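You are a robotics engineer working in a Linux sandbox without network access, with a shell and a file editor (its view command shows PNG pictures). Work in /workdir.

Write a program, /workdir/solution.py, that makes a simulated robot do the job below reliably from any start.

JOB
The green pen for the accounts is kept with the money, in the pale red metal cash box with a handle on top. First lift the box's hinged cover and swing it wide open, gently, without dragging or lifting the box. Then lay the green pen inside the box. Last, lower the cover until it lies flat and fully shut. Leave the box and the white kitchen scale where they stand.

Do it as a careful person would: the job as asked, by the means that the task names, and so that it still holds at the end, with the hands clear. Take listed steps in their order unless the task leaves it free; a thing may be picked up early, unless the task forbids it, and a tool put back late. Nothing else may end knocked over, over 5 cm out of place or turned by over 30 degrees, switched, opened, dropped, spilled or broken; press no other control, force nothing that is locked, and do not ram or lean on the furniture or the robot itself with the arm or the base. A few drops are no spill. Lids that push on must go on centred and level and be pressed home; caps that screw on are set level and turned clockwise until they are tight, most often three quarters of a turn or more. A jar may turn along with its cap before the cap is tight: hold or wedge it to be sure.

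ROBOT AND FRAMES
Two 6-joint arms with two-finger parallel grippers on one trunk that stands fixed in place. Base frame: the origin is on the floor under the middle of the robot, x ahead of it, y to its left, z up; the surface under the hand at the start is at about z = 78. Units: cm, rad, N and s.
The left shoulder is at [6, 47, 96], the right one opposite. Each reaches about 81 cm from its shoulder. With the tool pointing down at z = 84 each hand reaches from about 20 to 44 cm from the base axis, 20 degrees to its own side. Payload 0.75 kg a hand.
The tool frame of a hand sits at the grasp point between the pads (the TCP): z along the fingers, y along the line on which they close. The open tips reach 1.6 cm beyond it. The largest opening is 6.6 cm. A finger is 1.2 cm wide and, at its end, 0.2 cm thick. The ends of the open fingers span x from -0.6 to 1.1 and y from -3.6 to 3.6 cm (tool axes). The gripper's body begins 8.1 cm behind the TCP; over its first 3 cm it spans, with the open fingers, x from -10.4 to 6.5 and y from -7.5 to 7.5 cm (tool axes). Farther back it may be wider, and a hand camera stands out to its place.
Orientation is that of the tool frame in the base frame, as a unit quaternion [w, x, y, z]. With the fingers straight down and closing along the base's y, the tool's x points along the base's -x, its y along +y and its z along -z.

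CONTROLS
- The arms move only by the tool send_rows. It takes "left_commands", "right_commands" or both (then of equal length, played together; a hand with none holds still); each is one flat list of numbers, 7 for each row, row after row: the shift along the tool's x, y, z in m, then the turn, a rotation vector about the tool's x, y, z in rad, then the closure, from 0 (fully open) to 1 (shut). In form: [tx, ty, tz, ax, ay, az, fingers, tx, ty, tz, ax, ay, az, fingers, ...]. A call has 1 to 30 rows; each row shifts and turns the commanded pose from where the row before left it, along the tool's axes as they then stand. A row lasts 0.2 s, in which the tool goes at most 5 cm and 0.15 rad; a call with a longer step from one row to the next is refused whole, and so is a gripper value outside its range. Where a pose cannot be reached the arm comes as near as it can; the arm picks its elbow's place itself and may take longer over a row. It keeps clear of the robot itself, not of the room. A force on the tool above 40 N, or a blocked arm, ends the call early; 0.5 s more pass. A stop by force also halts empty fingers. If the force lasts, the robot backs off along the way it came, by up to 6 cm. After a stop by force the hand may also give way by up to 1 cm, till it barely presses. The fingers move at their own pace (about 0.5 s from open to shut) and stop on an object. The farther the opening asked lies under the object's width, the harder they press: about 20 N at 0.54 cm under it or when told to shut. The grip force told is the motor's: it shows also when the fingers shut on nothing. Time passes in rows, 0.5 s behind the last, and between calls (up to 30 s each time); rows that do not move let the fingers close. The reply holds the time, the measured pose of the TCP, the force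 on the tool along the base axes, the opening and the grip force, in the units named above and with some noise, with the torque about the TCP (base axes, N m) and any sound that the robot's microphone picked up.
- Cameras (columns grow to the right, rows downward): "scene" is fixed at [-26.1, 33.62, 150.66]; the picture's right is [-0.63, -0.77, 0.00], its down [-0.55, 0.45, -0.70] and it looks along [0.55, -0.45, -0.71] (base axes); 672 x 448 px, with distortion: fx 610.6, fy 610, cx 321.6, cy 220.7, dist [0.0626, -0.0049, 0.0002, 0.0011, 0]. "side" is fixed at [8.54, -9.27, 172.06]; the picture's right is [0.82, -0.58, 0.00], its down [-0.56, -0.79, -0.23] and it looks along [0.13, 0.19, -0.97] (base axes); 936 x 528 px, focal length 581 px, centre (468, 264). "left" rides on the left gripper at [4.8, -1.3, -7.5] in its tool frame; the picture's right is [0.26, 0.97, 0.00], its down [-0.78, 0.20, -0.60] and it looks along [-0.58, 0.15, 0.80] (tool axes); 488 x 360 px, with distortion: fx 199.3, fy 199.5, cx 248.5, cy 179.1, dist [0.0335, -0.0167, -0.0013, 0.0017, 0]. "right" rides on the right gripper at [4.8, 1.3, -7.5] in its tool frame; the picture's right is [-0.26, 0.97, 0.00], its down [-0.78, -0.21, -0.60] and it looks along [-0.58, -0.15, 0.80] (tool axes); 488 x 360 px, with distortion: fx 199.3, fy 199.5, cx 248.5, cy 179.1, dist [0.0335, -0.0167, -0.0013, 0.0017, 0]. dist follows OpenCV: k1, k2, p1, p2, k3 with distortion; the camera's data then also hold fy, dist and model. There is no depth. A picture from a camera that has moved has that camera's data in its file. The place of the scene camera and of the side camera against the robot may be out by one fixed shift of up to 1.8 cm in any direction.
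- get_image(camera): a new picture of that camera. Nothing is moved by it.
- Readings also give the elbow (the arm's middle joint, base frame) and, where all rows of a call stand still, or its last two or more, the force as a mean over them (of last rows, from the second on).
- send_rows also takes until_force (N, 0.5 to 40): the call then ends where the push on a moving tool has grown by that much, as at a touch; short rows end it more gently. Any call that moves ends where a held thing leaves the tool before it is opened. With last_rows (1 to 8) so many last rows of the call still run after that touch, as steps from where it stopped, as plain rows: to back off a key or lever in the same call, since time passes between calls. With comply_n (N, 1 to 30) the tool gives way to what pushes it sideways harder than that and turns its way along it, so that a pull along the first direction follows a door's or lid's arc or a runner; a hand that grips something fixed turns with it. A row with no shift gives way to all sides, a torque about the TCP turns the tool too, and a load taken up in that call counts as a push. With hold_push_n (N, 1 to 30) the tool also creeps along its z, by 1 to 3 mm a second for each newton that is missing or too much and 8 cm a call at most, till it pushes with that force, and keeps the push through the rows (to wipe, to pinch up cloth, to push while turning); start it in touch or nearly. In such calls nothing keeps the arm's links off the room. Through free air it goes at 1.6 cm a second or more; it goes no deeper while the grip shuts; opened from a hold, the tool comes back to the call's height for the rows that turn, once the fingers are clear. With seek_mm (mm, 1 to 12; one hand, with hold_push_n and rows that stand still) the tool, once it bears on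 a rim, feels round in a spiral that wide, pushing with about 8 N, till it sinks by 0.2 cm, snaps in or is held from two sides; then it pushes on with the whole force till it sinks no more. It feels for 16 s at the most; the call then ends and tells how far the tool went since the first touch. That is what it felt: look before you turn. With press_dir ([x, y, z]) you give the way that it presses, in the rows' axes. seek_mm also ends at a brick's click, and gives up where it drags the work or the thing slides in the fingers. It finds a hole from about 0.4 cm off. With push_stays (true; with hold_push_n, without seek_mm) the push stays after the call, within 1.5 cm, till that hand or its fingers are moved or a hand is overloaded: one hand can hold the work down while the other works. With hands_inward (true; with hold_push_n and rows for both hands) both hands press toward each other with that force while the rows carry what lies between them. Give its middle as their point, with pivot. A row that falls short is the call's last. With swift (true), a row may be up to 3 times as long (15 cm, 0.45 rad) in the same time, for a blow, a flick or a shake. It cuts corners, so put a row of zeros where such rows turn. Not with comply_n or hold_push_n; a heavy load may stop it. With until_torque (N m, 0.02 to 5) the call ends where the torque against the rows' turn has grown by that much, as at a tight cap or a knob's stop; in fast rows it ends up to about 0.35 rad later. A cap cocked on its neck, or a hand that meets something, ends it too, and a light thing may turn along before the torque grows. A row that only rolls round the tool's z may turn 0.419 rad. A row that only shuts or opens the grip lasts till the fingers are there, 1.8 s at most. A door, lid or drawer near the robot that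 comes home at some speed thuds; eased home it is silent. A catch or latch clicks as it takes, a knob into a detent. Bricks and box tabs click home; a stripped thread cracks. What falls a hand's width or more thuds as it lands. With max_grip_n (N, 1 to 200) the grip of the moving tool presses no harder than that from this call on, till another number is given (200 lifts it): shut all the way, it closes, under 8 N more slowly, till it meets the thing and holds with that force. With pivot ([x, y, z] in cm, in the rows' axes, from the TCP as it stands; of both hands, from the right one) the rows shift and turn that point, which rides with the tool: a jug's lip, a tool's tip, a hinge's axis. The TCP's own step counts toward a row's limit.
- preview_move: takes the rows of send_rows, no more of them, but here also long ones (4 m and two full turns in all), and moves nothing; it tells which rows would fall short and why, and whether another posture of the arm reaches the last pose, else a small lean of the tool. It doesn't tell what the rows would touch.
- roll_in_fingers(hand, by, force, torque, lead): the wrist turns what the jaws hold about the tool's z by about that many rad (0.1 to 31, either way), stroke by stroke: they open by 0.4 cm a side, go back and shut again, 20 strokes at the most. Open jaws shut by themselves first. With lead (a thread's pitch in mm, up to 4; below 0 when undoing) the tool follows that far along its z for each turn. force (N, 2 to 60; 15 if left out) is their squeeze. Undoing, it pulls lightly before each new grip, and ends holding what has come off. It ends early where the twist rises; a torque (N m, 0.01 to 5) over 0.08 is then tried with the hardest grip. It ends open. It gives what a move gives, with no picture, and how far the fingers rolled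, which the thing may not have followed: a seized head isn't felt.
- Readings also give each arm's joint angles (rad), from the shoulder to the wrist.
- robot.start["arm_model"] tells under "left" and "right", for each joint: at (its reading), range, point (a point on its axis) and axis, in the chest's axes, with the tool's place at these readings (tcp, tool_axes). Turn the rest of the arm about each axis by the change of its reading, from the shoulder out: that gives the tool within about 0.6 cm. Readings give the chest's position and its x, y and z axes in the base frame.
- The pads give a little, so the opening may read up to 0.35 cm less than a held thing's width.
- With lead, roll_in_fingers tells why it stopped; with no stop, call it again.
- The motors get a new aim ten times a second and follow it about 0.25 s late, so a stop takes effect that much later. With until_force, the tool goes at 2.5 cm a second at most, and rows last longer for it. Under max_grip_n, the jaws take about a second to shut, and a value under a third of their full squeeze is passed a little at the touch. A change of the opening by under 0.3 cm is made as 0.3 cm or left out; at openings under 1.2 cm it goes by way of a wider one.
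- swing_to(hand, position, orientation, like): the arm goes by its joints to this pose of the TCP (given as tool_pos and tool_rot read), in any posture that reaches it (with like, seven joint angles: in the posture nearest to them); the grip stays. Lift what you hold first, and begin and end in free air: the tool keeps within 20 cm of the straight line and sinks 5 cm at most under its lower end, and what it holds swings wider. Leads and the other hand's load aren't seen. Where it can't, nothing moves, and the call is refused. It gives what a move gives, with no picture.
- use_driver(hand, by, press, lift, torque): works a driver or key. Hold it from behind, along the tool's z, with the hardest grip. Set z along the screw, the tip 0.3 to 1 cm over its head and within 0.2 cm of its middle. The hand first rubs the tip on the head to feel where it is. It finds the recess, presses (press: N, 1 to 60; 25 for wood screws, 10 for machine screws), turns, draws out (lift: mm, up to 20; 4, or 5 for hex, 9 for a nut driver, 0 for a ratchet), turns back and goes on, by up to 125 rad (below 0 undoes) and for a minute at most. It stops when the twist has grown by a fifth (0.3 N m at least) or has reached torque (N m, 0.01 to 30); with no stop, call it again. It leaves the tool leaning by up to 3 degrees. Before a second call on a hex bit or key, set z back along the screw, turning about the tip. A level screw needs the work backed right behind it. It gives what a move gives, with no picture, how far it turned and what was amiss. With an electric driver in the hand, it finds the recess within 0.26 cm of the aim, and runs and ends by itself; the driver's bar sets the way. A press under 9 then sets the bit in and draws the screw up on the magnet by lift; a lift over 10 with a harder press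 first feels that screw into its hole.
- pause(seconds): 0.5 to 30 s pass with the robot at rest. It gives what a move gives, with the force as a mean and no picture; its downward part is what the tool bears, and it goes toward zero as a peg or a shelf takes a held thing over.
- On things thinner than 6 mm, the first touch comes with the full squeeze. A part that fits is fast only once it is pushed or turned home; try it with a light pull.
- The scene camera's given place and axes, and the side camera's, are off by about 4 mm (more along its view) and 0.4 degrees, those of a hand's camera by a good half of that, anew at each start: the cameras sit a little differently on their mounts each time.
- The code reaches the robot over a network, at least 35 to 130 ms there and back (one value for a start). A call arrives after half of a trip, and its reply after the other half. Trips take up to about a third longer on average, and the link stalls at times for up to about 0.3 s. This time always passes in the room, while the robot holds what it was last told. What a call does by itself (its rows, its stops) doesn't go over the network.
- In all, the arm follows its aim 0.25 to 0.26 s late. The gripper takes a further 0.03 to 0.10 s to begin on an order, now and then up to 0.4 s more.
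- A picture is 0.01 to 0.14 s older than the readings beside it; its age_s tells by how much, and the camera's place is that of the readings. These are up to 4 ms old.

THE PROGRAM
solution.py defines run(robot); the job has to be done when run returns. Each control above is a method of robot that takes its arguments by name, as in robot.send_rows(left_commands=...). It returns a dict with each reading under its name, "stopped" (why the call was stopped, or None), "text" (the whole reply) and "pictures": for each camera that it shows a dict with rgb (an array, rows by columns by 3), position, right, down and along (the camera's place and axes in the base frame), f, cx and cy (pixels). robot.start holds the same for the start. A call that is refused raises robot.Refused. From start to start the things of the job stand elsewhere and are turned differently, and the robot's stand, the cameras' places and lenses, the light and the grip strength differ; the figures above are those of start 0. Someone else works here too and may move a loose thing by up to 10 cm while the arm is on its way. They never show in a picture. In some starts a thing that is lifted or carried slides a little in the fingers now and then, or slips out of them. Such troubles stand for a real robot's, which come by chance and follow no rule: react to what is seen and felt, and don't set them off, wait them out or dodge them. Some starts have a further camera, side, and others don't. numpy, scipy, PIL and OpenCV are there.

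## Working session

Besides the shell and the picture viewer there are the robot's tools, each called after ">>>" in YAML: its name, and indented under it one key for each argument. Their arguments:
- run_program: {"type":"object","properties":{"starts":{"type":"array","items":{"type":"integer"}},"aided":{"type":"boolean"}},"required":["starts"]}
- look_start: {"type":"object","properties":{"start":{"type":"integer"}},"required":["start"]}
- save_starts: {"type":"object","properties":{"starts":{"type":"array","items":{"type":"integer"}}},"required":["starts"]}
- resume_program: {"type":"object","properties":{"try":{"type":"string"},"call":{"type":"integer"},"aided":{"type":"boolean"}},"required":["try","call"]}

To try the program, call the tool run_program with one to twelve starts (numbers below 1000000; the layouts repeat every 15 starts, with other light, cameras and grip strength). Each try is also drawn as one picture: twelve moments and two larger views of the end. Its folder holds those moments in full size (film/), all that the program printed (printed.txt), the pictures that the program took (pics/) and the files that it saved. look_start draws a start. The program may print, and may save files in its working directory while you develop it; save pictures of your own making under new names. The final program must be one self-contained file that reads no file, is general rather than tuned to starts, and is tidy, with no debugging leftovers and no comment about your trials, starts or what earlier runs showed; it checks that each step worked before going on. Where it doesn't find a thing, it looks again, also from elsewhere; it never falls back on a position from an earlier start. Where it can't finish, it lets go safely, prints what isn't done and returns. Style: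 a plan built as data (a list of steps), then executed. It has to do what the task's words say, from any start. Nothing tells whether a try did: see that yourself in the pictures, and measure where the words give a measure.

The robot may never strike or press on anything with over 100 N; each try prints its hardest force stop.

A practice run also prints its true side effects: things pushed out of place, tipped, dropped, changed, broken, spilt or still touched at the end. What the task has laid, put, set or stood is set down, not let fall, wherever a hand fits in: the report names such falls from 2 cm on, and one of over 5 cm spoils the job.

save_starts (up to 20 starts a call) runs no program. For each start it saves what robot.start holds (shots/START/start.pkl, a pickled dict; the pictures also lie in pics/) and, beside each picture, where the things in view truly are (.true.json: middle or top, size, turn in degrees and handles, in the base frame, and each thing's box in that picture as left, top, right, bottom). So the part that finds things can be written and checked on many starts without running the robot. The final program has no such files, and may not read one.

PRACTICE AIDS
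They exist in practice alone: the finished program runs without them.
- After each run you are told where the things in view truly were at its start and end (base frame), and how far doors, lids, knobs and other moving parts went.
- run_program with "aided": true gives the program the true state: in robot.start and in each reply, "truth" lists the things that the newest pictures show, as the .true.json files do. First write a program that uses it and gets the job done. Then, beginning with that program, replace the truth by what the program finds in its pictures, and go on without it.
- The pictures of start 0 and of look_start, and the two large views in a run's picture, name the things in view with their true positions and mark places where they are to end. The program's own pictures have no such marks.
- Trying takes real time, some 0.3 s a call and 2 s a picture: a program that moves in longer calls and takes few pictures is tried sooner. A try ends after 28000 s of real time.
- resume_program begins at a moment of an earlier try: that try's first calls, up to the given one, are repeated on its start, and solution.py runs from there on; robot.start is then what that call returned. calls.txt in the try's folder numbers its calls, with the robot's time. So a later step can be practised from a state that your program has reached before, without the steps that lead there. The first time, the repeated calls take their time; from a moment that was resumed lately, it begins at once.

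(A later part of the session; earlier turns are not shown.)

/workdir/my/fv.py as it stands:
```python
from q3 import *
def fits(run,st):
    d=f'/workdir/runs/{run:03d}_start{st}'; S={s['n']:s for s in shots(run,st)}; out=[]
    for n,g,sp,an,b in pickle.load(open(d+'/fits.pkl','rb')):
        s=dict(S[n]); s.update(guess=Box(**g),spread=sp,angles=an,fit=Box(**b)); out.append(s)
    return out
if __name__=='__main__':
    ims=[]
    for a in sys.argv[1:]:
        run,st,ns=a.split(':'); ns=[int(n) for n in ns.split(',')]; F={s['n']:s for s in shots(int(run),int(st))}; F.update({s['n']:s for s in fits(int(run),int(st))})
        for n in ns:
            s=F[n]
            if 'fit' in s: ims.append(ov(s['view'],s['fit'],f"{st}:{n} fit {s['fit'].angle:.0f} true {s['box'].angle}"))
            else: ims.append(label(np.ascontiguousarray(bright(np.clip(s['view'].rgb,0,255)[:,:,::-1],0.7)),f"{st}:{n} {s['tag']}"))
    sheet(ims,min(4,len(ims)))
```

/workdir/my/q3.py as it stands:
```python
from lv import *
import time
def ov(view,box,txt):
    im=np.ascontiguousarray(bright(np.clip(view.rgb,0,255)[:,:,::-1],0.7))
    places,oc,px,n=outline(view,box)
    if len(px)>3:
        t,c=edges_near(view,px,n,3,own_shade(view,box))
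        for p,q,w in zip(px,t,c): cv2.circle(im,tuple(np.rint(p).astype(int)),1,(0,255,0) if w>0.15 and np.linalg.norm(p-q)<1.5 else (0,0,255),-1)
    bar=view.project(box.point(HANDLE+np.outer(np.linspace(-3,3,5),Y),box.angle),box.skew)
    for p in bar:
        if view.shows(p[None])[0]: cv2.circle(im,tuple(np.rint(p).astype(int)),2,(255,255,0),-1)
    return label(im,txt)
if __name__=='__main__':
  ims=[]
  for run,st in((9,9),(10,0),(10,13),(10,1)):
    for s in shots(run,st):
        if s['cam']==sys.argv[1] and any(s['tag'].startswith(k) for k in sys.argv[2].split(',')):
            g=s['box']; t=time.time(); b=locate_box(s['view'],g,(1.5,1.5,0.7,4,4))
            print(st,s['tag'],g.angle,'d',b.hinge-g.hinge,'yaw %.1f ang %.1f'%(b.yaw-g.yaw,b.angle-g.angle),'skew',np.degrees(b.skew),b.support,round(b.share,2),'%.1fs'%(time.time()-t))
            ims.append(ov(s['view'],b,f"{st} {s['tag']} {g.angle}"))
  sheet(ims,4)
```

View /workdir/my/t.png

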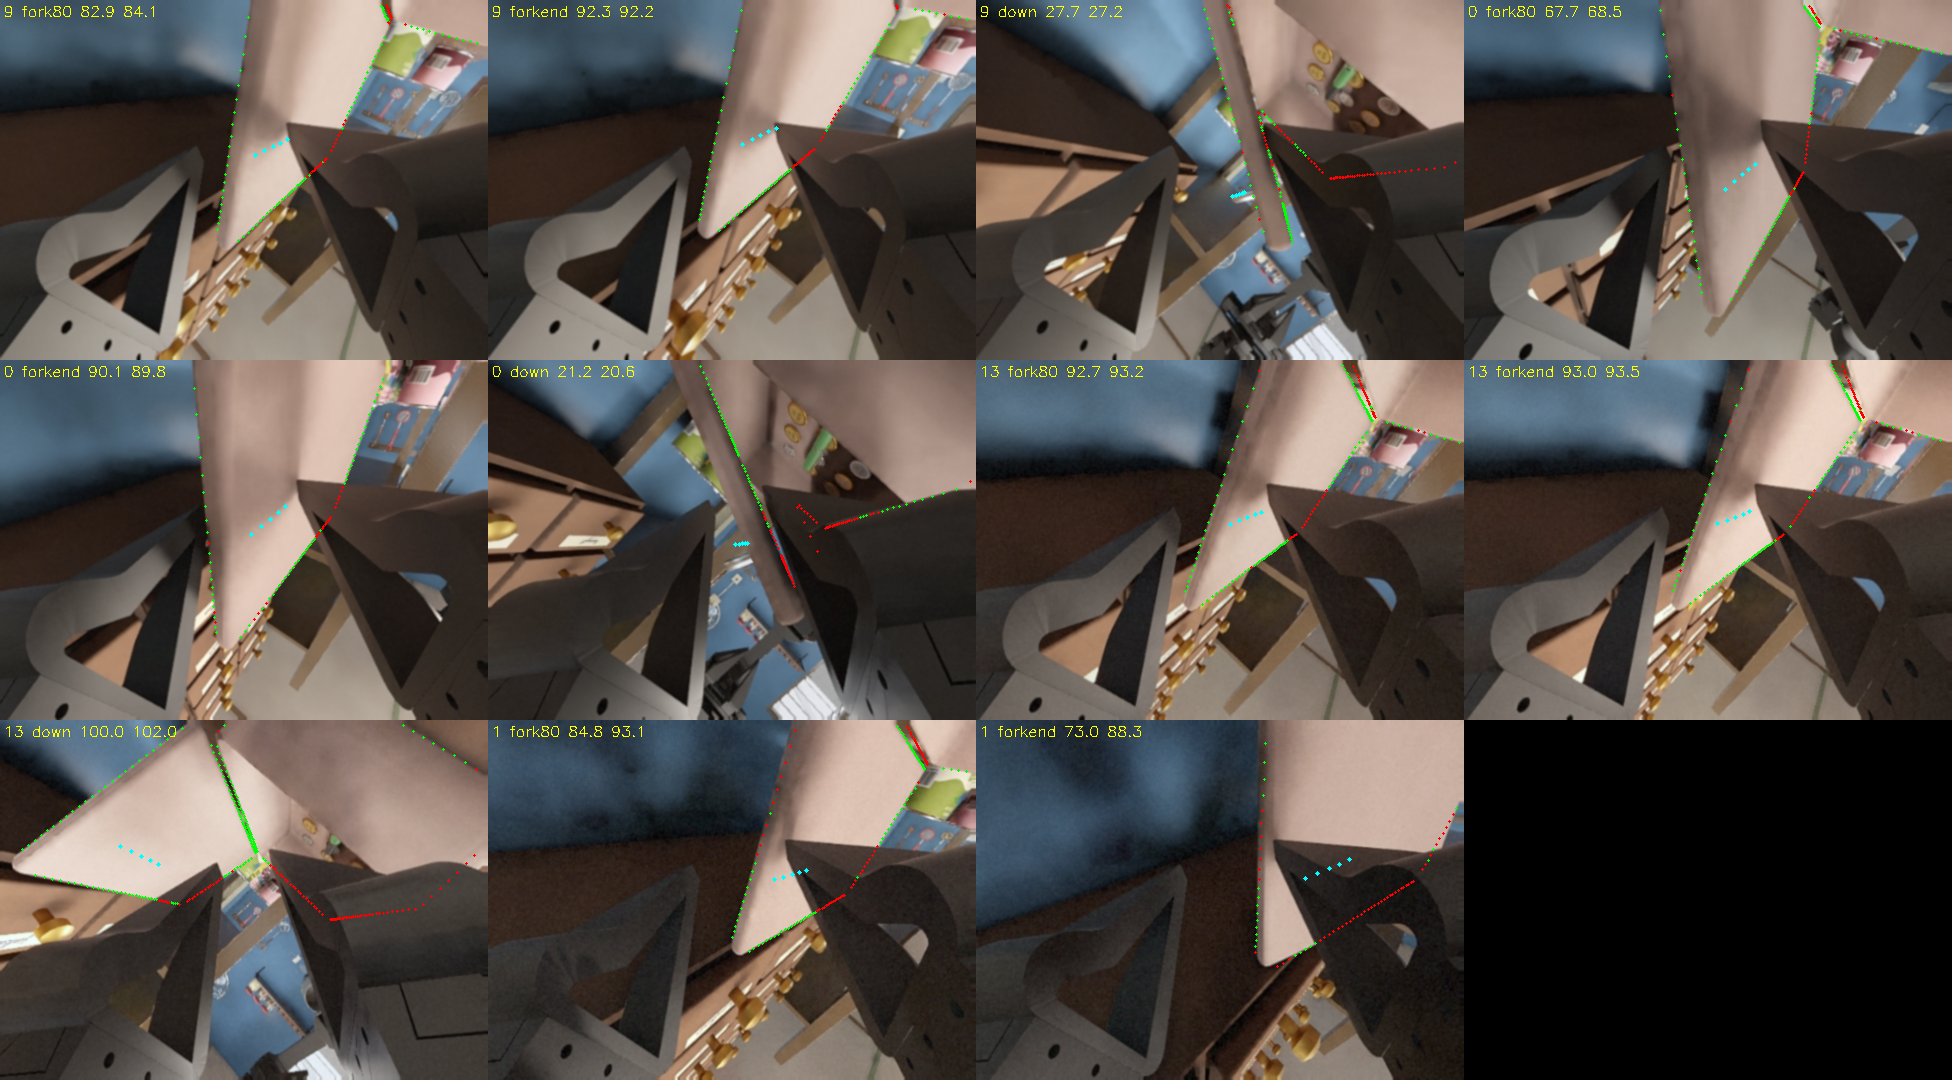

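```bash
cd /workdir/my; python3 fv.py 11:1:67,110,32,35,41,135,137,117
```

```text
(no output)
```

View /workdir/my/t.png

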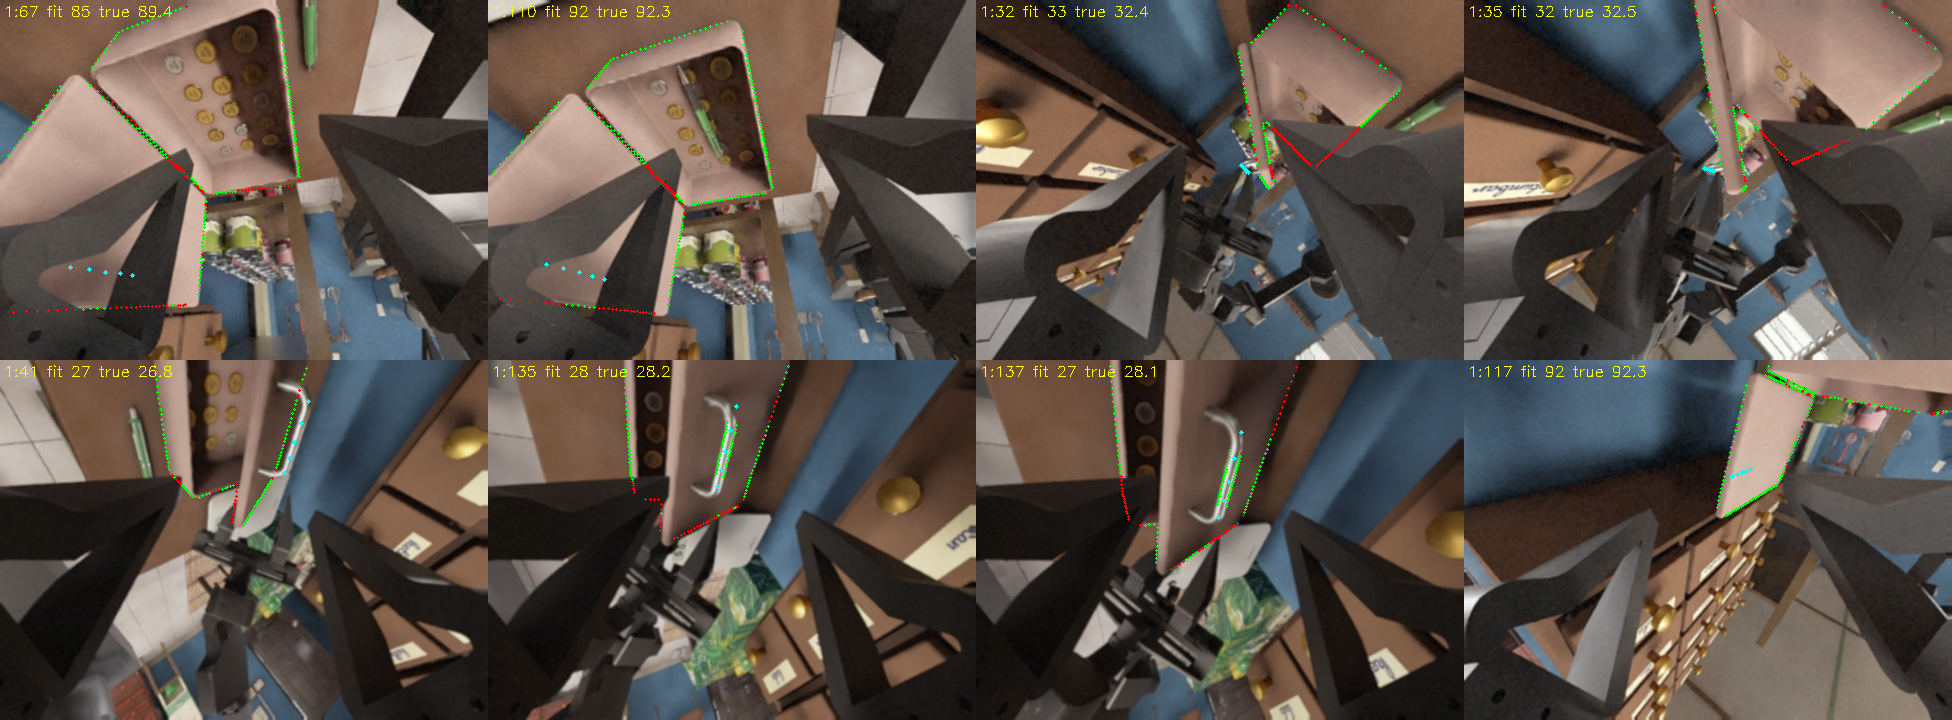

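```bash
cd /workdir && cat my/mk.sh && wc -l src/*.py my/dev2.py && cat src/a_head.py src/b_vision.py
```

```text
#!/bin/bash
cd /workdir; if [ "$1" = final ]; then cat src/*.py > solution.py; else cat src/*.py my/dev2.py > solution.py; fi; python3 -m py_compile solution.py && rm -rf __pycache__
   51 src/a_head.py
  274 src/b_vision.py
   68 src/c_pen.py
  121 src/d_hand.py
  110 src/e_poses.py
  418 src/f_job.py
   52 my/dev2.py
 1094 total
"""Opens the cash box, lays the green pen in it and shuts it again.

The cover falls shut unless it is swung past upright, and a cabinet hangs right behind it, so
the hands share the swing: the left one moves it by the handle near shut, the right one takes
its side edge between the open fingers for the rest. The right hand also carries the pen.
Lengths are in cm. The box frame has its origin in the middle of the hinge, x backward, z up.
"""
from contextlib import suppress
from dataclasses import dataclass, field, replace
from typing import Callable

import cv2
import numpy as np
from scipy.ndimage import map_coordinates
from scipy.spatial.transform import Rotation

TABLE_Z = 78.0
HINGE_HEIGHT = 6.1
BODY_LOW, BODY_HIGH = (-14.1, -9.92, -5.66), (-0.17, 9.92, -0.1)
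COVER_LOW, COVER_HIGH = (-14.25, -10.0, -0.1), (-0.2, 10.0, 0.95)
BODY_ROUND, COVER_ROUND = 0.85, 0.7
HANDLE = np.array([-11.6, 0.0, 3.5])
BAR_RADIUS, BAR_REACH = 0.33, 2.0
X, Y, Z = np.eye(3)


# ---------------------------------------------------------------- geometry

def unit(v):
    return np.asarray(v, float) / np.linalg.norm(v)


def turn(vector):
    return Rotation.from_rotvec(vector).as_matrix()


def about(axis, degrees):
    return turn(np.radians(degrees) * axis)


def turn_vector(matrix):
    return Rotation.from_matrix(matrix).as_rotvec()


def tool_axes(along, closing):
    """The orientation whose fingers point along one way and close as nearly as can be along another."""
    z = unit(along)
    y = unit(closing - z * (z @ closing))
    return np.column_stack([np.cross(y, z), y, z])


# ---------------------------------------------------------------- pictures

ROBOT_GREY = np.array([0.095, 0.08])
BOX_PINK = np.array([0.335, 0.185])


class View:
    """A picture freed of distortion. Its camera may be turned a little about `pivot`."""

    def __init__(self, picture, pivot=None):
        self.focal = np.array([picture["f"], picture.get("fy", picture["f"])])
        self.centre = np.array([picture["cx"], picture["cy"]])
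        self.position = np.array(picture["position"], float)
        self.axes = np.column_stack([picture["right"], picture["down"], picture["along"]])
        self.on_hand = pivot is not None
        self.pivot = np.array(pivot, float) if self.on_hand else self.position
        matrix = np.array([[self.focal[0], 0, self.centre[0]], [0, self.focal[1], self.centre[1]], [0, 0, 1]])
        rgb = np.asarray(picture["rgb"], np.float32)
        distortion = np.array(picture.get("dist", np.zeros(5)), float)
        maps = cv2.initUndistortRectifyMap(matrix, distortion, None, matrix, rgb.shape[1::-1], cv2.CV_32FC1)
        rgb = cv2.remap(rgb, *maps, cv2.INTER_LINEAR, borderMode=cv2.BORDER_REPLICATE)
        self.rgb = white_balanced(cv2.GaussianBlur(rgb, (0, 0), 0.7))

    def placed(self, skew):
        error = turn(skew)
        return self.pivot + error @ (self.position - self.pivot), error @ self.axes

    def project(self, points, skew):
        position, axes = self.placed(skew)
        local = (points - position) @ axes
        return local[..., :2] / np.maximum(local[..., 2:], 0.5) * self.focal + self.centre

    def on_level(self, pixels, height, skew):
        position, axes = self.placed(skew)
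        rays = np.column_stack([(pixels - self.centre) / self.focal, np.ones(len(pixels))]) @ axes.T
        return position + rays * (height - position[2]) / np.minimum(rays[:, 2:], -1e-3)

    def shows(self, pixels, margin=2):
        return np.all((pixels >= margin) & (pixels <= np.array(self.rgb.shape[1::-1]) - 1 - margin), axis=-1)

    def colours(self, pixels):
        where = [pixels[..., 1], pixels[..., 0]]
        return np.stack([map_coordinates(self.rgb[..., c], where, order=1, mode="nearest") for c in range(3)], -1)

    def lookup(self, image, pixels):
        """The values of a map of this picture at these pixels; 0 outside it."""
        index = np.clip(np.rint(pixels), 0, np.array(image.shape[::-1]) - 1).astype(int)
        return image[index[..., 1], index[..., 0]] * self.shows(pixels)


def chroma(rgb):
    """Log red over green and log green over blue, which shade hardly changes."""
    logs = np.log(rgb + 3.0)
    return logs[..., :2] - logs[..., 1:]


def white_balanced(rgb):
    """Takes out the camera's colour cast, going by the robot's own dark grey parts."""
    samples = cv2.blur(rgb, (5, 5))[::3, ::3].reshape(-1, 3)
    shades = chroma(samples[(samples[:, 1] > 12) & (samples[:, 1] < 80)])
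    grey = ROBOT_GREY
    for width in (0.1, 0.07, 0.05, 0.05):
        weights = np.exp(-0.5 * np.sum(((shades - grey) / width) ** 2, axis=1))
        grey = (weights @ shades + 20 * ROBOT_GREY) / (weights.sum() + 20)
    red, blue = 0.75 * (grey - ROBOT_GREY)
    return rgb * np.exp([-red, 0, blue]).astype(np.float32)


def vividness(rgb):
    """How much of its chroma a colour keeps: the cameras bleach what is bright."""
    return 1 - 0.64 * (rgb[..., :1] / 255) ** 2


def pinkness(rgb, shade):
    off = (chroma(rgb) - shade * vividness(rgb)) / 0.06
    return np.exp(-0.5 * np.sum(off ** 2, axis=-1)) * np.clip((rgb[..., 0] - 25) / 30, 0, 1)


def looks_like_robot(rgb):
    return (np.abs(chroma(rgb) - ROBOT_GREY + 0.02).max(axis=-1) < 0.11) & (rgb[..., 1] < 85)


# ---------------------------------------------------------------- finding the box

@dataclass
class Box:
    """The box as one camera places it. `skew` is that camera's turn from where it is read to be."""
    hinge: np.ndarray
    yaw: float = 0.0
    angle: float = 0.0
    skew: np.ndarray = field(default_factory=lambda: np.zeros(3))
    support: int = 0
    share: float = 0.0

    @property
    def trusted(self):
        return self.support >= 50 and self.share >= 0.6

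    @property
    def table(self):
        return self.hinge[2] - HINGE_HEIGHT

    def axes(self, angle=0.0):
        return about(Z, self.yaw) @ about(Y, angle)

    def point(self, local, angle=0.0):
        return self.hinge + np.asarray(local) @ self.axes(angle).T

    def local(self, point):
        return (point - self.hinge) @ self.axes()


def rounded_block(low, high, radius):
    corners = []
    for quarter, (x, y) in enumerate([(high[0], high[1]), (low[0], high[1]), (low[0], low[1]), (high[0], low[1])]):
        middle = np.array([x, y]) - radius * np.sign([x - (low[0] + high[0]) / 2, y])
        for a in np.radians(90 * quarter + np.array([0, 45, 90])):
            corners += [[*(middle + radius * np.array([np.cos(a), np.sin(a)])), z] for z in (low[2], high[2])]
    return np.array(corners)


BODY = rounded_block(BODY_LOW, BODY_HIGH, BODY_ROUND)
COVER = rounded_block(COVER_LOW, COVER_HIGH, COVER_ROUND)


def outline(view, box):
    """Points where the box's pink ends: place in their part, whether on the cover, pixel, normal away from it."""
    parts = [(BODY, 0.0), (COVER, box.angle)]
    corners = [view.project(box.point(block, angle), box.skew).astype(np.float32) for block, angle in parts]
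    hulls = [cv2.convexHull(c, returnPoints=False)[:, 0] for c in corners]
    found = []

    def add(start, stop, part, spacing, wanted):
        count = int(np.linalg.norm(stop - start) / spacing)
        places = start + np.outer((np.arange(count) + 0.5) / max(count, 1), stop - start)
        pixels = view.project(box.point(places, parts[part][1]), box.skew)
        if count >= 3 and np.linalg.norm(pixels[-1] - pixels[0]) > 3:
            normal = unit((pixels[-1] - pixels[0]) @ [[0, -1], [1, 0]])
            found.extend([*place, part, *pixel, *normal] for place, pixel in zip(places, pixels)
                         if view.shows(pixel, 4) and wanted(pixel + normal))

    def depth_in(part, pixel):
        return cv2.pointPolygonTest(corners[part][hulls[part]], tuple(map(float, pixel)), True)

    for part, (block, _) in enumerate(parts):
        for i, j in zip(hulls[part], np.roll(hulls[part], -1)):
            add(block[i], block[j], part, 0.5, lambda pixel: depth_in(1 - part, pixel) < 0)
    sight = HANDLE - (view.position - box.hinge) @ box.axes(box.angle)
    if sight[2] < 0 and view.focal[0] * BAR_RADIUS / np.linalg.norm(sight) > 2.5:
        for along in (Y, -Y):
            flank = HANDLE + BAR_RADIUS * unit(np.cross(sight, along))
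            add(flank - BAR_REACH * along, flank + BAR_REACH * along, 1, 0.2, lambda pixel: depth_in(1, pixel) > 6)
    found = np.array(found).reshape(-1, 8)
    return found[:, :3], found[:, 3] > 0, found[:, 4:6], found[:, 6:]


def edges_near(view, pixels, normals, reach, shade):
    """Along each normal, the clearest step from pink to something else, and how clear it is."""
    offsets = np.arange(-reach - 3, reach + 3.1, 0.5)
    line = pixels[:, None] + offsets[:, None] * normals[:, None]
    sideways = (normals @ [[0, 1], [-1, 0]])[:, None]
    profile = np.mean([view.colours(line + k * sideways) for k in (-1.5, 0, 1.5)], axis=0)
    inside = (profile[:, :-12] + profile[:, 2:-10]) / 2
    outside = (profile[:, 10:-2] + profile[:, 12:]) / 2
    slope = np.linalg.norm(profile[:, 7:-5] - profile[:, 5:-7], axis=-1)
    pink_in, pink_out = pinkness(inside, shade), pinkness(outside, shade)
    darkening = np.clip(1 - outside.sum(-1) / (inside.sum(-1) + 1), 0, 1)
    clarity = np.clip(pink_in - pink_out + 0.4 * pink_in * darkening, 0, 1) * view.shows(line[:, 6:-6], 3)
    score = np.sqrt(slope) * clarity * np.exp(-0.5 * (offsets[6:-6] / reach) ** 2)
    rows, best = np.arange(len(pixels)), score.argmax(axis=1)
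    window = np.clip(best[:, None] + np.arange(-3, 4), 0, slope.shape[1] - 1)
    weights = slope[rows[:, None], window] ** 3 + 1e-9
    offset = np.sum(weights * offsets[6:-6][window], axis=1) / weights.sum(axis=1)
    hidden = looks_like_robot(outside[rows, best])
    return pixels + offset[:, None] * normals, np.where(hidden, 0, clarity[rows, best])


def own_shade(view, box):
    """The colour that the box has in this picture."""
    top = [[x, y, COVER_HIGH[2]] for x in np.linspace(-13, -1, 9) for y in np.linspace(-9, 9, 13)]
    pixels = view.project(box.point(top, box.angle), box.skew)
    colours = view.colours(pixels[view.shows(pixels)])
    shade = BOX_PINK
    for _ in range(3):
        weights = pinkness(colours, shade)
        shade = (weights @ (chroma(colours) / vividness(colours)) + 5 * BOX_PINK) / (weights.sum() + 5)
    return shade


def fit_box(view, guess, spread, reaches=(12, 8, 5, 3, 3), prior=None):
    """Moves the guess till its outline lies on the picture's edges.

    `spread` tells how far the truth may lie from the prior: level and in height (cm), then in
    yaw, cover angle and camera skew (degrees).
    """
    def values(box):
        return np.r_[box.hinge, box.yaw, box.angle, np.degrees(box.skew)]

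    def boxed(v):
        return Box(v[:3], v[3], v[4], np.radians(v[5:]))

    def pixels_of(v):
        box = boxed(v)
        points = np.where(on_cover[:, None], box.point(places, box.angle), box.point(places))
        return view.project(points, box.skew)

    expected, v = values(prior or guess), values(guess)
    stiffness = np.diag(np.repeat(spread, [2, 1, 1, 1, 3]) ** -2.0)
    for reach in reaches:
        places, on_cover, pixels, normals = outline(view, boxed(v))
        if len(places) < 10:
            return replace(guess, support=0, share=0.0)
        targets, clarity = edges_near(view, pixels, normals, reach, own_shade(view, boxed(v)))
        for scale in np.array([0.5, 0.3, 0.2, 0.15]) * reach + 0.3:
            now = pixels_of(v)
            miss = np.sum((targets - now) * normals, axis=1)
            slopes = np.column_stack([np.sum((pixels_of(v + 0.01 * e) - now) * normals, axis=1) / 0.01
                                      for e in np.eye(8)])
            weighted = slopes.T * np.minimum(clarity / 0.4, 1) / (1 + (miss / scale) ** 2) ** 2
            v = v + np.linalg.solve(weighted @ slopes + stiffness, weighted @ miss + stiffness @ (expected - v))
    agree = (clarity > 0.15) & (np.abs(miss) < 1.5)
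    free = ~looks_like_robot(view.colours(pixels + 3 * normals))
    return replace(boxed(v), support=int(agree.sum()), share=agree.sum() / max(1, np.sum(agree | free)))


def search_box(view, guesses, shifts):
    """The few of these guesses, each moved by one of the shifts, that pink best fills and does not overflow."""
    rgb = cv2.GaussianBlur(view.rgb, (0, 0), 1.2)
    pink = np.where(looks_like_robot(rgb), 0, pinkness(rgb, BOX_PINK) * np.clip(rgb[..., 0] / 110, 0, 1) - 0.3)
    tiles = np.rint(shifts / 12)
    ranked = []
    for guess in guesses:
        for tile in np.unique(tiles, axis=0):
            hinges = guess.hinge + shifts[np.all(tiles == tile, axis=1)]
            box = replace(guess, hinge=hinges.mean(axis=0))
            places, on_cover, _, normals = (part[::3] for part in outline(view, box))
            if len(places) < 5:
                continue
            rim = np.where(on_cover[:, None], box.point(places, box.angle), box.point(places))
            step = view.focal[0] / np.linalg.norm(rim - view.position, axis=1, keepdims=True) * normals
            shifted = view.project(rim + (hinges - box.hinge)[:, None], box.skew)
            scores = sum(weight * view.lookup(pink, shifted + depth * step).sum(axis=1)
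                         for depth, weight in ((-3.0, 0.5), (-1.5, 0.7), (-0.6, 1), (0.6, -1), (1.5, -0.4)))
            ranked.append((scores.max(), replace(box, hinge=hinges[scores.argmax()])))
    return [box for score, box in sorted(ranked, key=lambda entry: -entry[0])[:4] if score > 0]


def lattice(first, second, span, step):
    """Shifts along two directions, up to `span` each way."""
    amounts = np.arange(-span, span + step / 2, step)
    return np.array([a * first + b * second for a in amounts for b in amounts])


def best_fit(fits):
    return max(fits, key=lambda box: box.support * box.share)


def locate_box(view, guess, spread, angles=None):
    """The best fit near the guess, tried from the guess itself and from shifts across the line of sight."""
    sight = unit(guess.point(np.mean(BODY, axis=0)) - view.position)
    across = unit(np.cross(sight, view.axes[:, 1]))
    guesses = [replace(guess, angle=angle) for angle in angles or [guess.angle]]
    seeds = search_box(view, guesses, lattice(across, np.cross(sight, across), 2.5 * spread[0], spread[0] / 4))
    return best_fit(fit_box(view, seed, spread, prior=guess) for seed in [guess, *seeds])


def search_table(view, angles):
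    """The best fit anywhere on the table."""
    middle = np.array([47.0, 0.0, TABLE_Z + HINGE_HEIGHT])
    guesses = [Box(middle, yaw, angle) for yaw in (-10, 0, 10) for angle in angles]
    shifts = lattice(X, Y, 27, 1.0)
    spread = (3.0, 1.0, 6.0, 4.0, 3.0) if view.on_hand else (3.0, 0.1, 6.0, 0.5, 0.1)
    fits = [fit_box(view, seed, spread) for seed in search_box(view, guesses, shifts[np.abs(shifts[:, 0]) < 19])]
    return best_fit([guesses[0], *fits])
```

```bash
cd /workdir && cat src/c_pen.py src/d_hand.py src/e_poses.py
```

```text
# ---------------------------------------------------------------- finding the pen

PEN_RADIUS = 0.5
BARREL_LENGTH = 8.0
BARREL_TO_MIDDLE = 2.2
GRIP_GREY = np.array([0.135, 0.115, -0.9])
SCALE_HEIGHT = 2.0


@dataclass
class Pen:
    """The green barrel's centre, level direction and length. `tipward` > 0: the tip lies along `way`."""
    centre: np.ndarray
    way: np.ndarray
    length: float
    tipward: float
    on_white: bool

    @property
    def middle(self):
        return self.centre + np.copysign(BARREL_TO_MIDDLE, self.tipward) * self.way


def green_mask(view):
    rgb = view.rgb
    lead = rgb[..., 1] - np.maximum(rgb[..., 0], rgb[..., 2])
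    return ((lead > 0.13 * rgb[..., 1] + 1.5) & (chroma(rgb)[..., 1] > 0.12)).astype(np.uint8)


def find_pens(view, skew, ground):
    """Green streaks of a barrel's size that lie alone on ground of this height, the likeliest first."""
    green = green_mask(view)
    count, labels = cv2.connectedComponents(cv2.dilate(green, np.ones((7, 7), np.uint8)))
    pens = []
    for label in range(1, count):
        pixels = np.argwhere((labels == label) & (green > 0))[:, ::-1]
        if len(pixels) < 15:
            continue
        points = view.on_level(pixels, ground + PEN_RADIUS, skew)
        centre = points.mean(axis=0)
        way = np.linalg.svd(points - centre, full_matrices=False)[2][0]
        way, across = np.copysign(1, way[1]) * way, np.cross(Z, way)
        low, high = np.percentile((points - centre) @ way, [1, 99])
        width = np.ptp(np.percentile((points - centre) @ across, [5, 95]))
        if not (4.0 < high - low < 11.5 and width < 2.2):
            continue
        centre, half = centre + way * (low + high) / 2, (high - low) / 2

        def strip(start, stop, aside=0.0):
            return view.project(centre + np.outer(np.linspace(start, stop, 12), way) + aside * across, skew)

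        def like_grip(line):
            colours = view.colours(line)
            shades = np.column_stack([chroma(colours), np.log((colours[:, 1] + 3) / (barrel_green + 3))])
            likeness = np.exp(-0.5 * np.sum(((shades - GRIP_GREY) / (0.08, 0.08, 0.3)) ** 2, axis=1))
            return np.mean(np.where(view.shows(line), likeness, 0.25))

        beside = np.vstack([strip(-half, half, aside) for aside in (-2.5, -1.7, 1.7, 2.5)])
        if view.lookup(green, beside).mean() > 0.08:
            continue
        barrel_green = np.median(view.colours(strip(-half, half))[:, 1])
        ends = [like_grip(strip(*span)) - 0.7 * min(like_grip(strip(*span, aside)) for aside in (-1.2, 1.2))
                for span in ((half + 0.5, half + 2.5), (-half - 0.5, -half - 2.5))]
        on_white = np.mean(view.colours(beside).min(axis=1) > 170) > 0.7
        pens.append(Pen(centre, way, 2 * half, ends[0] - ends[1], on_white))
    return sorted(pens, key=lambda pen: abs(pen.length - BARREL_LENGTH) / 4 - abs(pen.tipward))


# ---------------------------------------------------------------- moving a hand

WIDEST = 6.6
FINGER_TIPS = 1.6
ROW_TURN = 0.12
SAG = 0.7
FREE_GRIP = 20


class Trouble(Exception):
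    """A step did not go as it should."""


@dataclass
class Pose:
    position: np.ndarray
    axes: np.ndarray

    def shifted(self, by):
        return Pose(self.position + by, self.axes)

    def backed(self, distance):
        return self.shifted(-distance * self.axes[:, 2])


class Hand:
    """One arm. Its joints are soft, so it keeps the commanded pose (`aim`) beside the measured one."""

    def __init__(self, robot, name, readings):
        self.robot, self.name, self.readings = robot, name, readings
        self.aim = self.pose
        self.closure = 0.0

    @property
    def pose(self):
        w, x, y, z = self.readings[f"{self.name}_tool_rot"]
        return Pose(np.array(self.readings[f"{self.name}_tool_pos"]), Rotation.from_quat([x, y, z, w]).as_matrix())

    @property
    def width(self):
        return self.readings[f"{self.name}_gripper_width"]

    @property
    def level(self):
        return self.pose.axes[2, 2] > -0.6

    @property
    def upward_force(self):
        return self.readings[f"{self.name}_wrist_force"][2]

    def view(self):
        picture = self.robot.get_image(camera=self.name)["pictures"][self.name]
        return View(picture, self.pose.position)

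    def take_in(self, reply):
        self.readings.update(reply)
        if reply["stopped"]:
            self.aim = self.pose
            raise Trouble(f"the {self.name} arm was stopped: {reply['stopped']}")

    def send(self, rows, **options):
        for first in range(0, len(rows), 30):
            commands = [float(value) for row in rows[first:first + 30] for value in row]
            self.take_in(self.robot.send_rows(**{f"{self.name}_commands": commands}, **options))

    def move(self, *path, pace=2.5, width=None, **options):
        """Commands the poses in turn, at `pace` cm a row."""
        if width is not None:
            self.closure = 1 - width / WIDEST
            options["max_grip_n"] = FREE_GRIP
        rows = []
        for goal in path:
            shift, twist = goal.position - self.aim.position, turn_vector(self.aim.axes.T @ goal.axes)
            count = int(max(np.linalg.norm(shift) / pace, np.linalg.norm(twist) / ROW_TURN)) + 1
            for row in range(count):
                axes = self.aim.axes @ turn(twist * row / count)
                rows.append([*(shift @ axes / count / 100), *(twist / count), self.closure])
            self.aim = goal
        self.send(rows, **options)

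    def follow(self, *path, pace=1.0, **options):
        """Moves through the poses, allowing for how far the hand now trails its aim."""
        lead, twist = self.aim.position - self.pose.position, self.aim.axes @ self.pose.axes.T
        self.move(*(Pose(goal.position + lead, twist @ goal.axes) for goal in path), pace=pace, **options)

    def relax(self):
        """Brings the aim back to where the hand rests without creeping."""
        self.move(self.pose.shifted(SAG * Z))

    def miss(self, goal):
        return np.linalg.norm(goal.position - self.pose.position)

    def settle(self, goal, tolerance=0.15, tries=5):
        for _ in range(tries):
            if self.miss(goal) > tolerance:
                self.follow(goal)
        if self.miss(goal) > 1.5:
            raise Trouble(f"the {self.name} hand cannot get to its place")

    def reach(self, *path, tolerance=0.15, **options):
        self.move(*path, **options)
        self.settle(path[-1], tolerance)

    def swing(self, goal, like):
        """Goes by the joints, to change the arm's posture."""
        x, y, z, w = map(float, Rotation.from_matrix(goal.axes).as_quat())
        self.aim = goal
        self.take_in(self.robot.swing_to(hand=self.name, position=goal.position.tolist(),
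                                         orientation=[w, x, y, z], like=list(like)))

    def open(self, width, rows=3):
        """Eases the fingers to this opening."""
        closures = np.linspace(1 - self.width / WIDEST, 1 - width / WIDEST, rows + 1)[1:].clip(0, 1)
        self.closure = closures[-1]
        self.send([[0] * 6 + [closure] for closure in closures])

    def grip(self, force):
        self.closure = 1.0
        self.send([[0] * 6 + [1.0]] * 4, max_grip_n=force)


# ---------------------------------------------------------------- where the hands go

HANDOVER = 28.0
HANDLE_TILT = 25.0
HANDLE_OPENING = 2.8
EASY_REACH = 54.0
WRIST_TO_TCP = 20.0
LEFT_SHOULDER = np.array([6.0, 47.0, 96.0])
LEFT_REST = Pose(np.array([14.0, 28.0, 104.0]), tool_axes(-Z, X))
RIGHT_REST = Pose(np.array([14.0, -40.0, 102.0]), tool_axes(-Z, -X + 0.5 * Y))
LEVEL_POSTURE = (0.8, 0.2, 0.0, 2.2, 0.0, -0.7, -1.0)
UPRIGHT_POSTURE = (1.0, -0.1, 0.0, 1.7, 0.0, 1.5, 0.2)

FORK_OPENING = 4.6
# Cover angle: the forking hand's place in the cover's frame, then its heading, pitch and roll.
FORK_TABLE = {28: (-9.8, -9.3, 0.6, 55, 19, 28),
              60: (-9.4, -8.8, 0.4, 55, 7, 52),
              80: (-8.0, -8.6, 0.3, 54, 0, 64),
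              100: (-7.3, -8.5, 0.1, 53, -3, 72)}

PEN_OPENING = 2.8
PEN_LEAN = 17.0
PEN_GRIP_OFFSET = 1.5
PEN_IN_BOX = np.array([-7.8, -0.6, -4.35])
PEN_OVER_BOX = np.array([-10.3, -0.6, 4.0])
LAYING_TILT = 7.0
PLATFORM = (-50, -80, 0), (18, 80, 83.5)
CABINET = (-2.5, -80, 15), (50, 80, 100)


def as_read(box, position, axes):
    """The pose to ask for, so that the hand whose camera placed the box truly has these axes."""
    return Pose(position, turn(-box.skew) @ axes)


def handle_pose(box, angle, short_by=0.5):
    """The left hand on the handle, tilted clear of the cabinet and leaning as far as its reach needs."""
    for lean in range(0, 36, 2):
        upright = box.axes() @ about(Y, -HANDLE_TILT - 0.45 * lean) @ tool_axes(-Z, X)
        axes = upright @ about(Y, -lean)
        if np.linalg.norm(box.point(HANDLE, HANDOVER) - WRIST_TO_TCP * axes[:, 2] - LEFT_SHOULDER) < EASY_REACH:
            break
    return as_read(box, box.point(HANDLE, angle) - short_by * upright[:, 2], axes)


def handle_angle(box, pose):
    """The cover's angle when the left hand holds the handle in this pose."""
    x, _, z = box.local(pose.position + box.point(HANDLE) - handle_pose(box, 0).position)
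    return np.degrees(np.arctan2(z, -x) - np.arctan2(HANDLE[2], -HANDLE[0]))


def watching_pose(box):
    """The left hand out of the cover's sweep, with the body and the cover in its camera's view."""
    return Pose(box.point((-20, 0, 15)), box.axes() @ about(Y, -42) @ tool_axes(-Z, X) @ about(Y, -8))


def fork_pose(box, angle, inward=0.0):
    """The right hand with the cover's right edge loosely between its fingers."""
    *place, heading, pitch, roll = (np.interp(angle, list(FORK_TABLE), column)
                                    for column in zip(*FORK_TABLE.values()))
    axes = tool_axes(about(Z, heading) @ about(Y, pitch) @ X, -about(Y, roll) @ Z)
    return as_read(box, box.point(place + inward * X, angle), box.axes() @ axes)


def levelling_pose(box):
    """Where the right arm changes its posture, well away from the cabinet."""
    return Pose(box.point((-24, -21, 15)), fork_pose(box, HANDOVER).axes)


def pen_pose(box, middle, way, tilt):
    """The right hand on a level pen, leaning toward its shoulder and tilted about the pen."""
    axes = about(way, -tilt) @ tool_axes(-Z, np.cross(Z, way)) @ about(Y, -PEN_LEAN)
    return as_read(box, middle - PEN_GRIP_OFFSET * way - 1.25 * axes[:, 2], axes)


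def gap(points, low, high):
    return np.linalg.norm(np.maximum(np.maximum(low - points, points - high), 0), axis=1).min()


def picking_pose(box, pen):
    """The least tilted pose on the pen that keeps the hand off the box, the cabinet and the robot's platform."""
    fingers = [[side * (0.6 + back / 3), finger * (PEN_OPENING / 2 + 0.25 + 0.4 * back), FINGER_TIPS - back]
               for back in np.linspace(0, 6.6, 7) for side in (-1, 0, 1) for finger in (-1, 1)]
    body = [[x, y, z] for x in (-3, 3) for y in (-7.5, 7.5) for z in (-8, -15, -22)]

    def room(pose):
        points = pose.position + np.array(fingers + body) @ pose.axes.T
        local = box.local(points)
        return min(gap(points, *PLATFORM), gap(local, BODY_LOW, BODY_HIGH), gap(local, *CABINET), 1.3)

    tilts = sorted(range(-20, 21, 4), key=abs)
    return max((pen_pose(box, pen.middle, pen.way, tilt) for tilt in tilts), key=room)


def laying_pose(box, place=PEN_IN_BOX):
    return pen_pose(box, box.point(place), box.axes() @ Y, LAYING_TILT)


def peering_pose(box):
    """The right hand's camera over the open box."""
    return laying_pose(box, (-12.8, -6.6, 8.6))


def scouting_poses(box):
    """The right hand's camera over the free part of the table, stretch by stretch."""
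    axes = tool_axes(-Z, -X)
    return [as_read(box, np.array([max(box.hinge[0] - 19, 23), box.hinge[1] - aside, 98.0]), axes)
            for aside in (28, 14, 42)]
```

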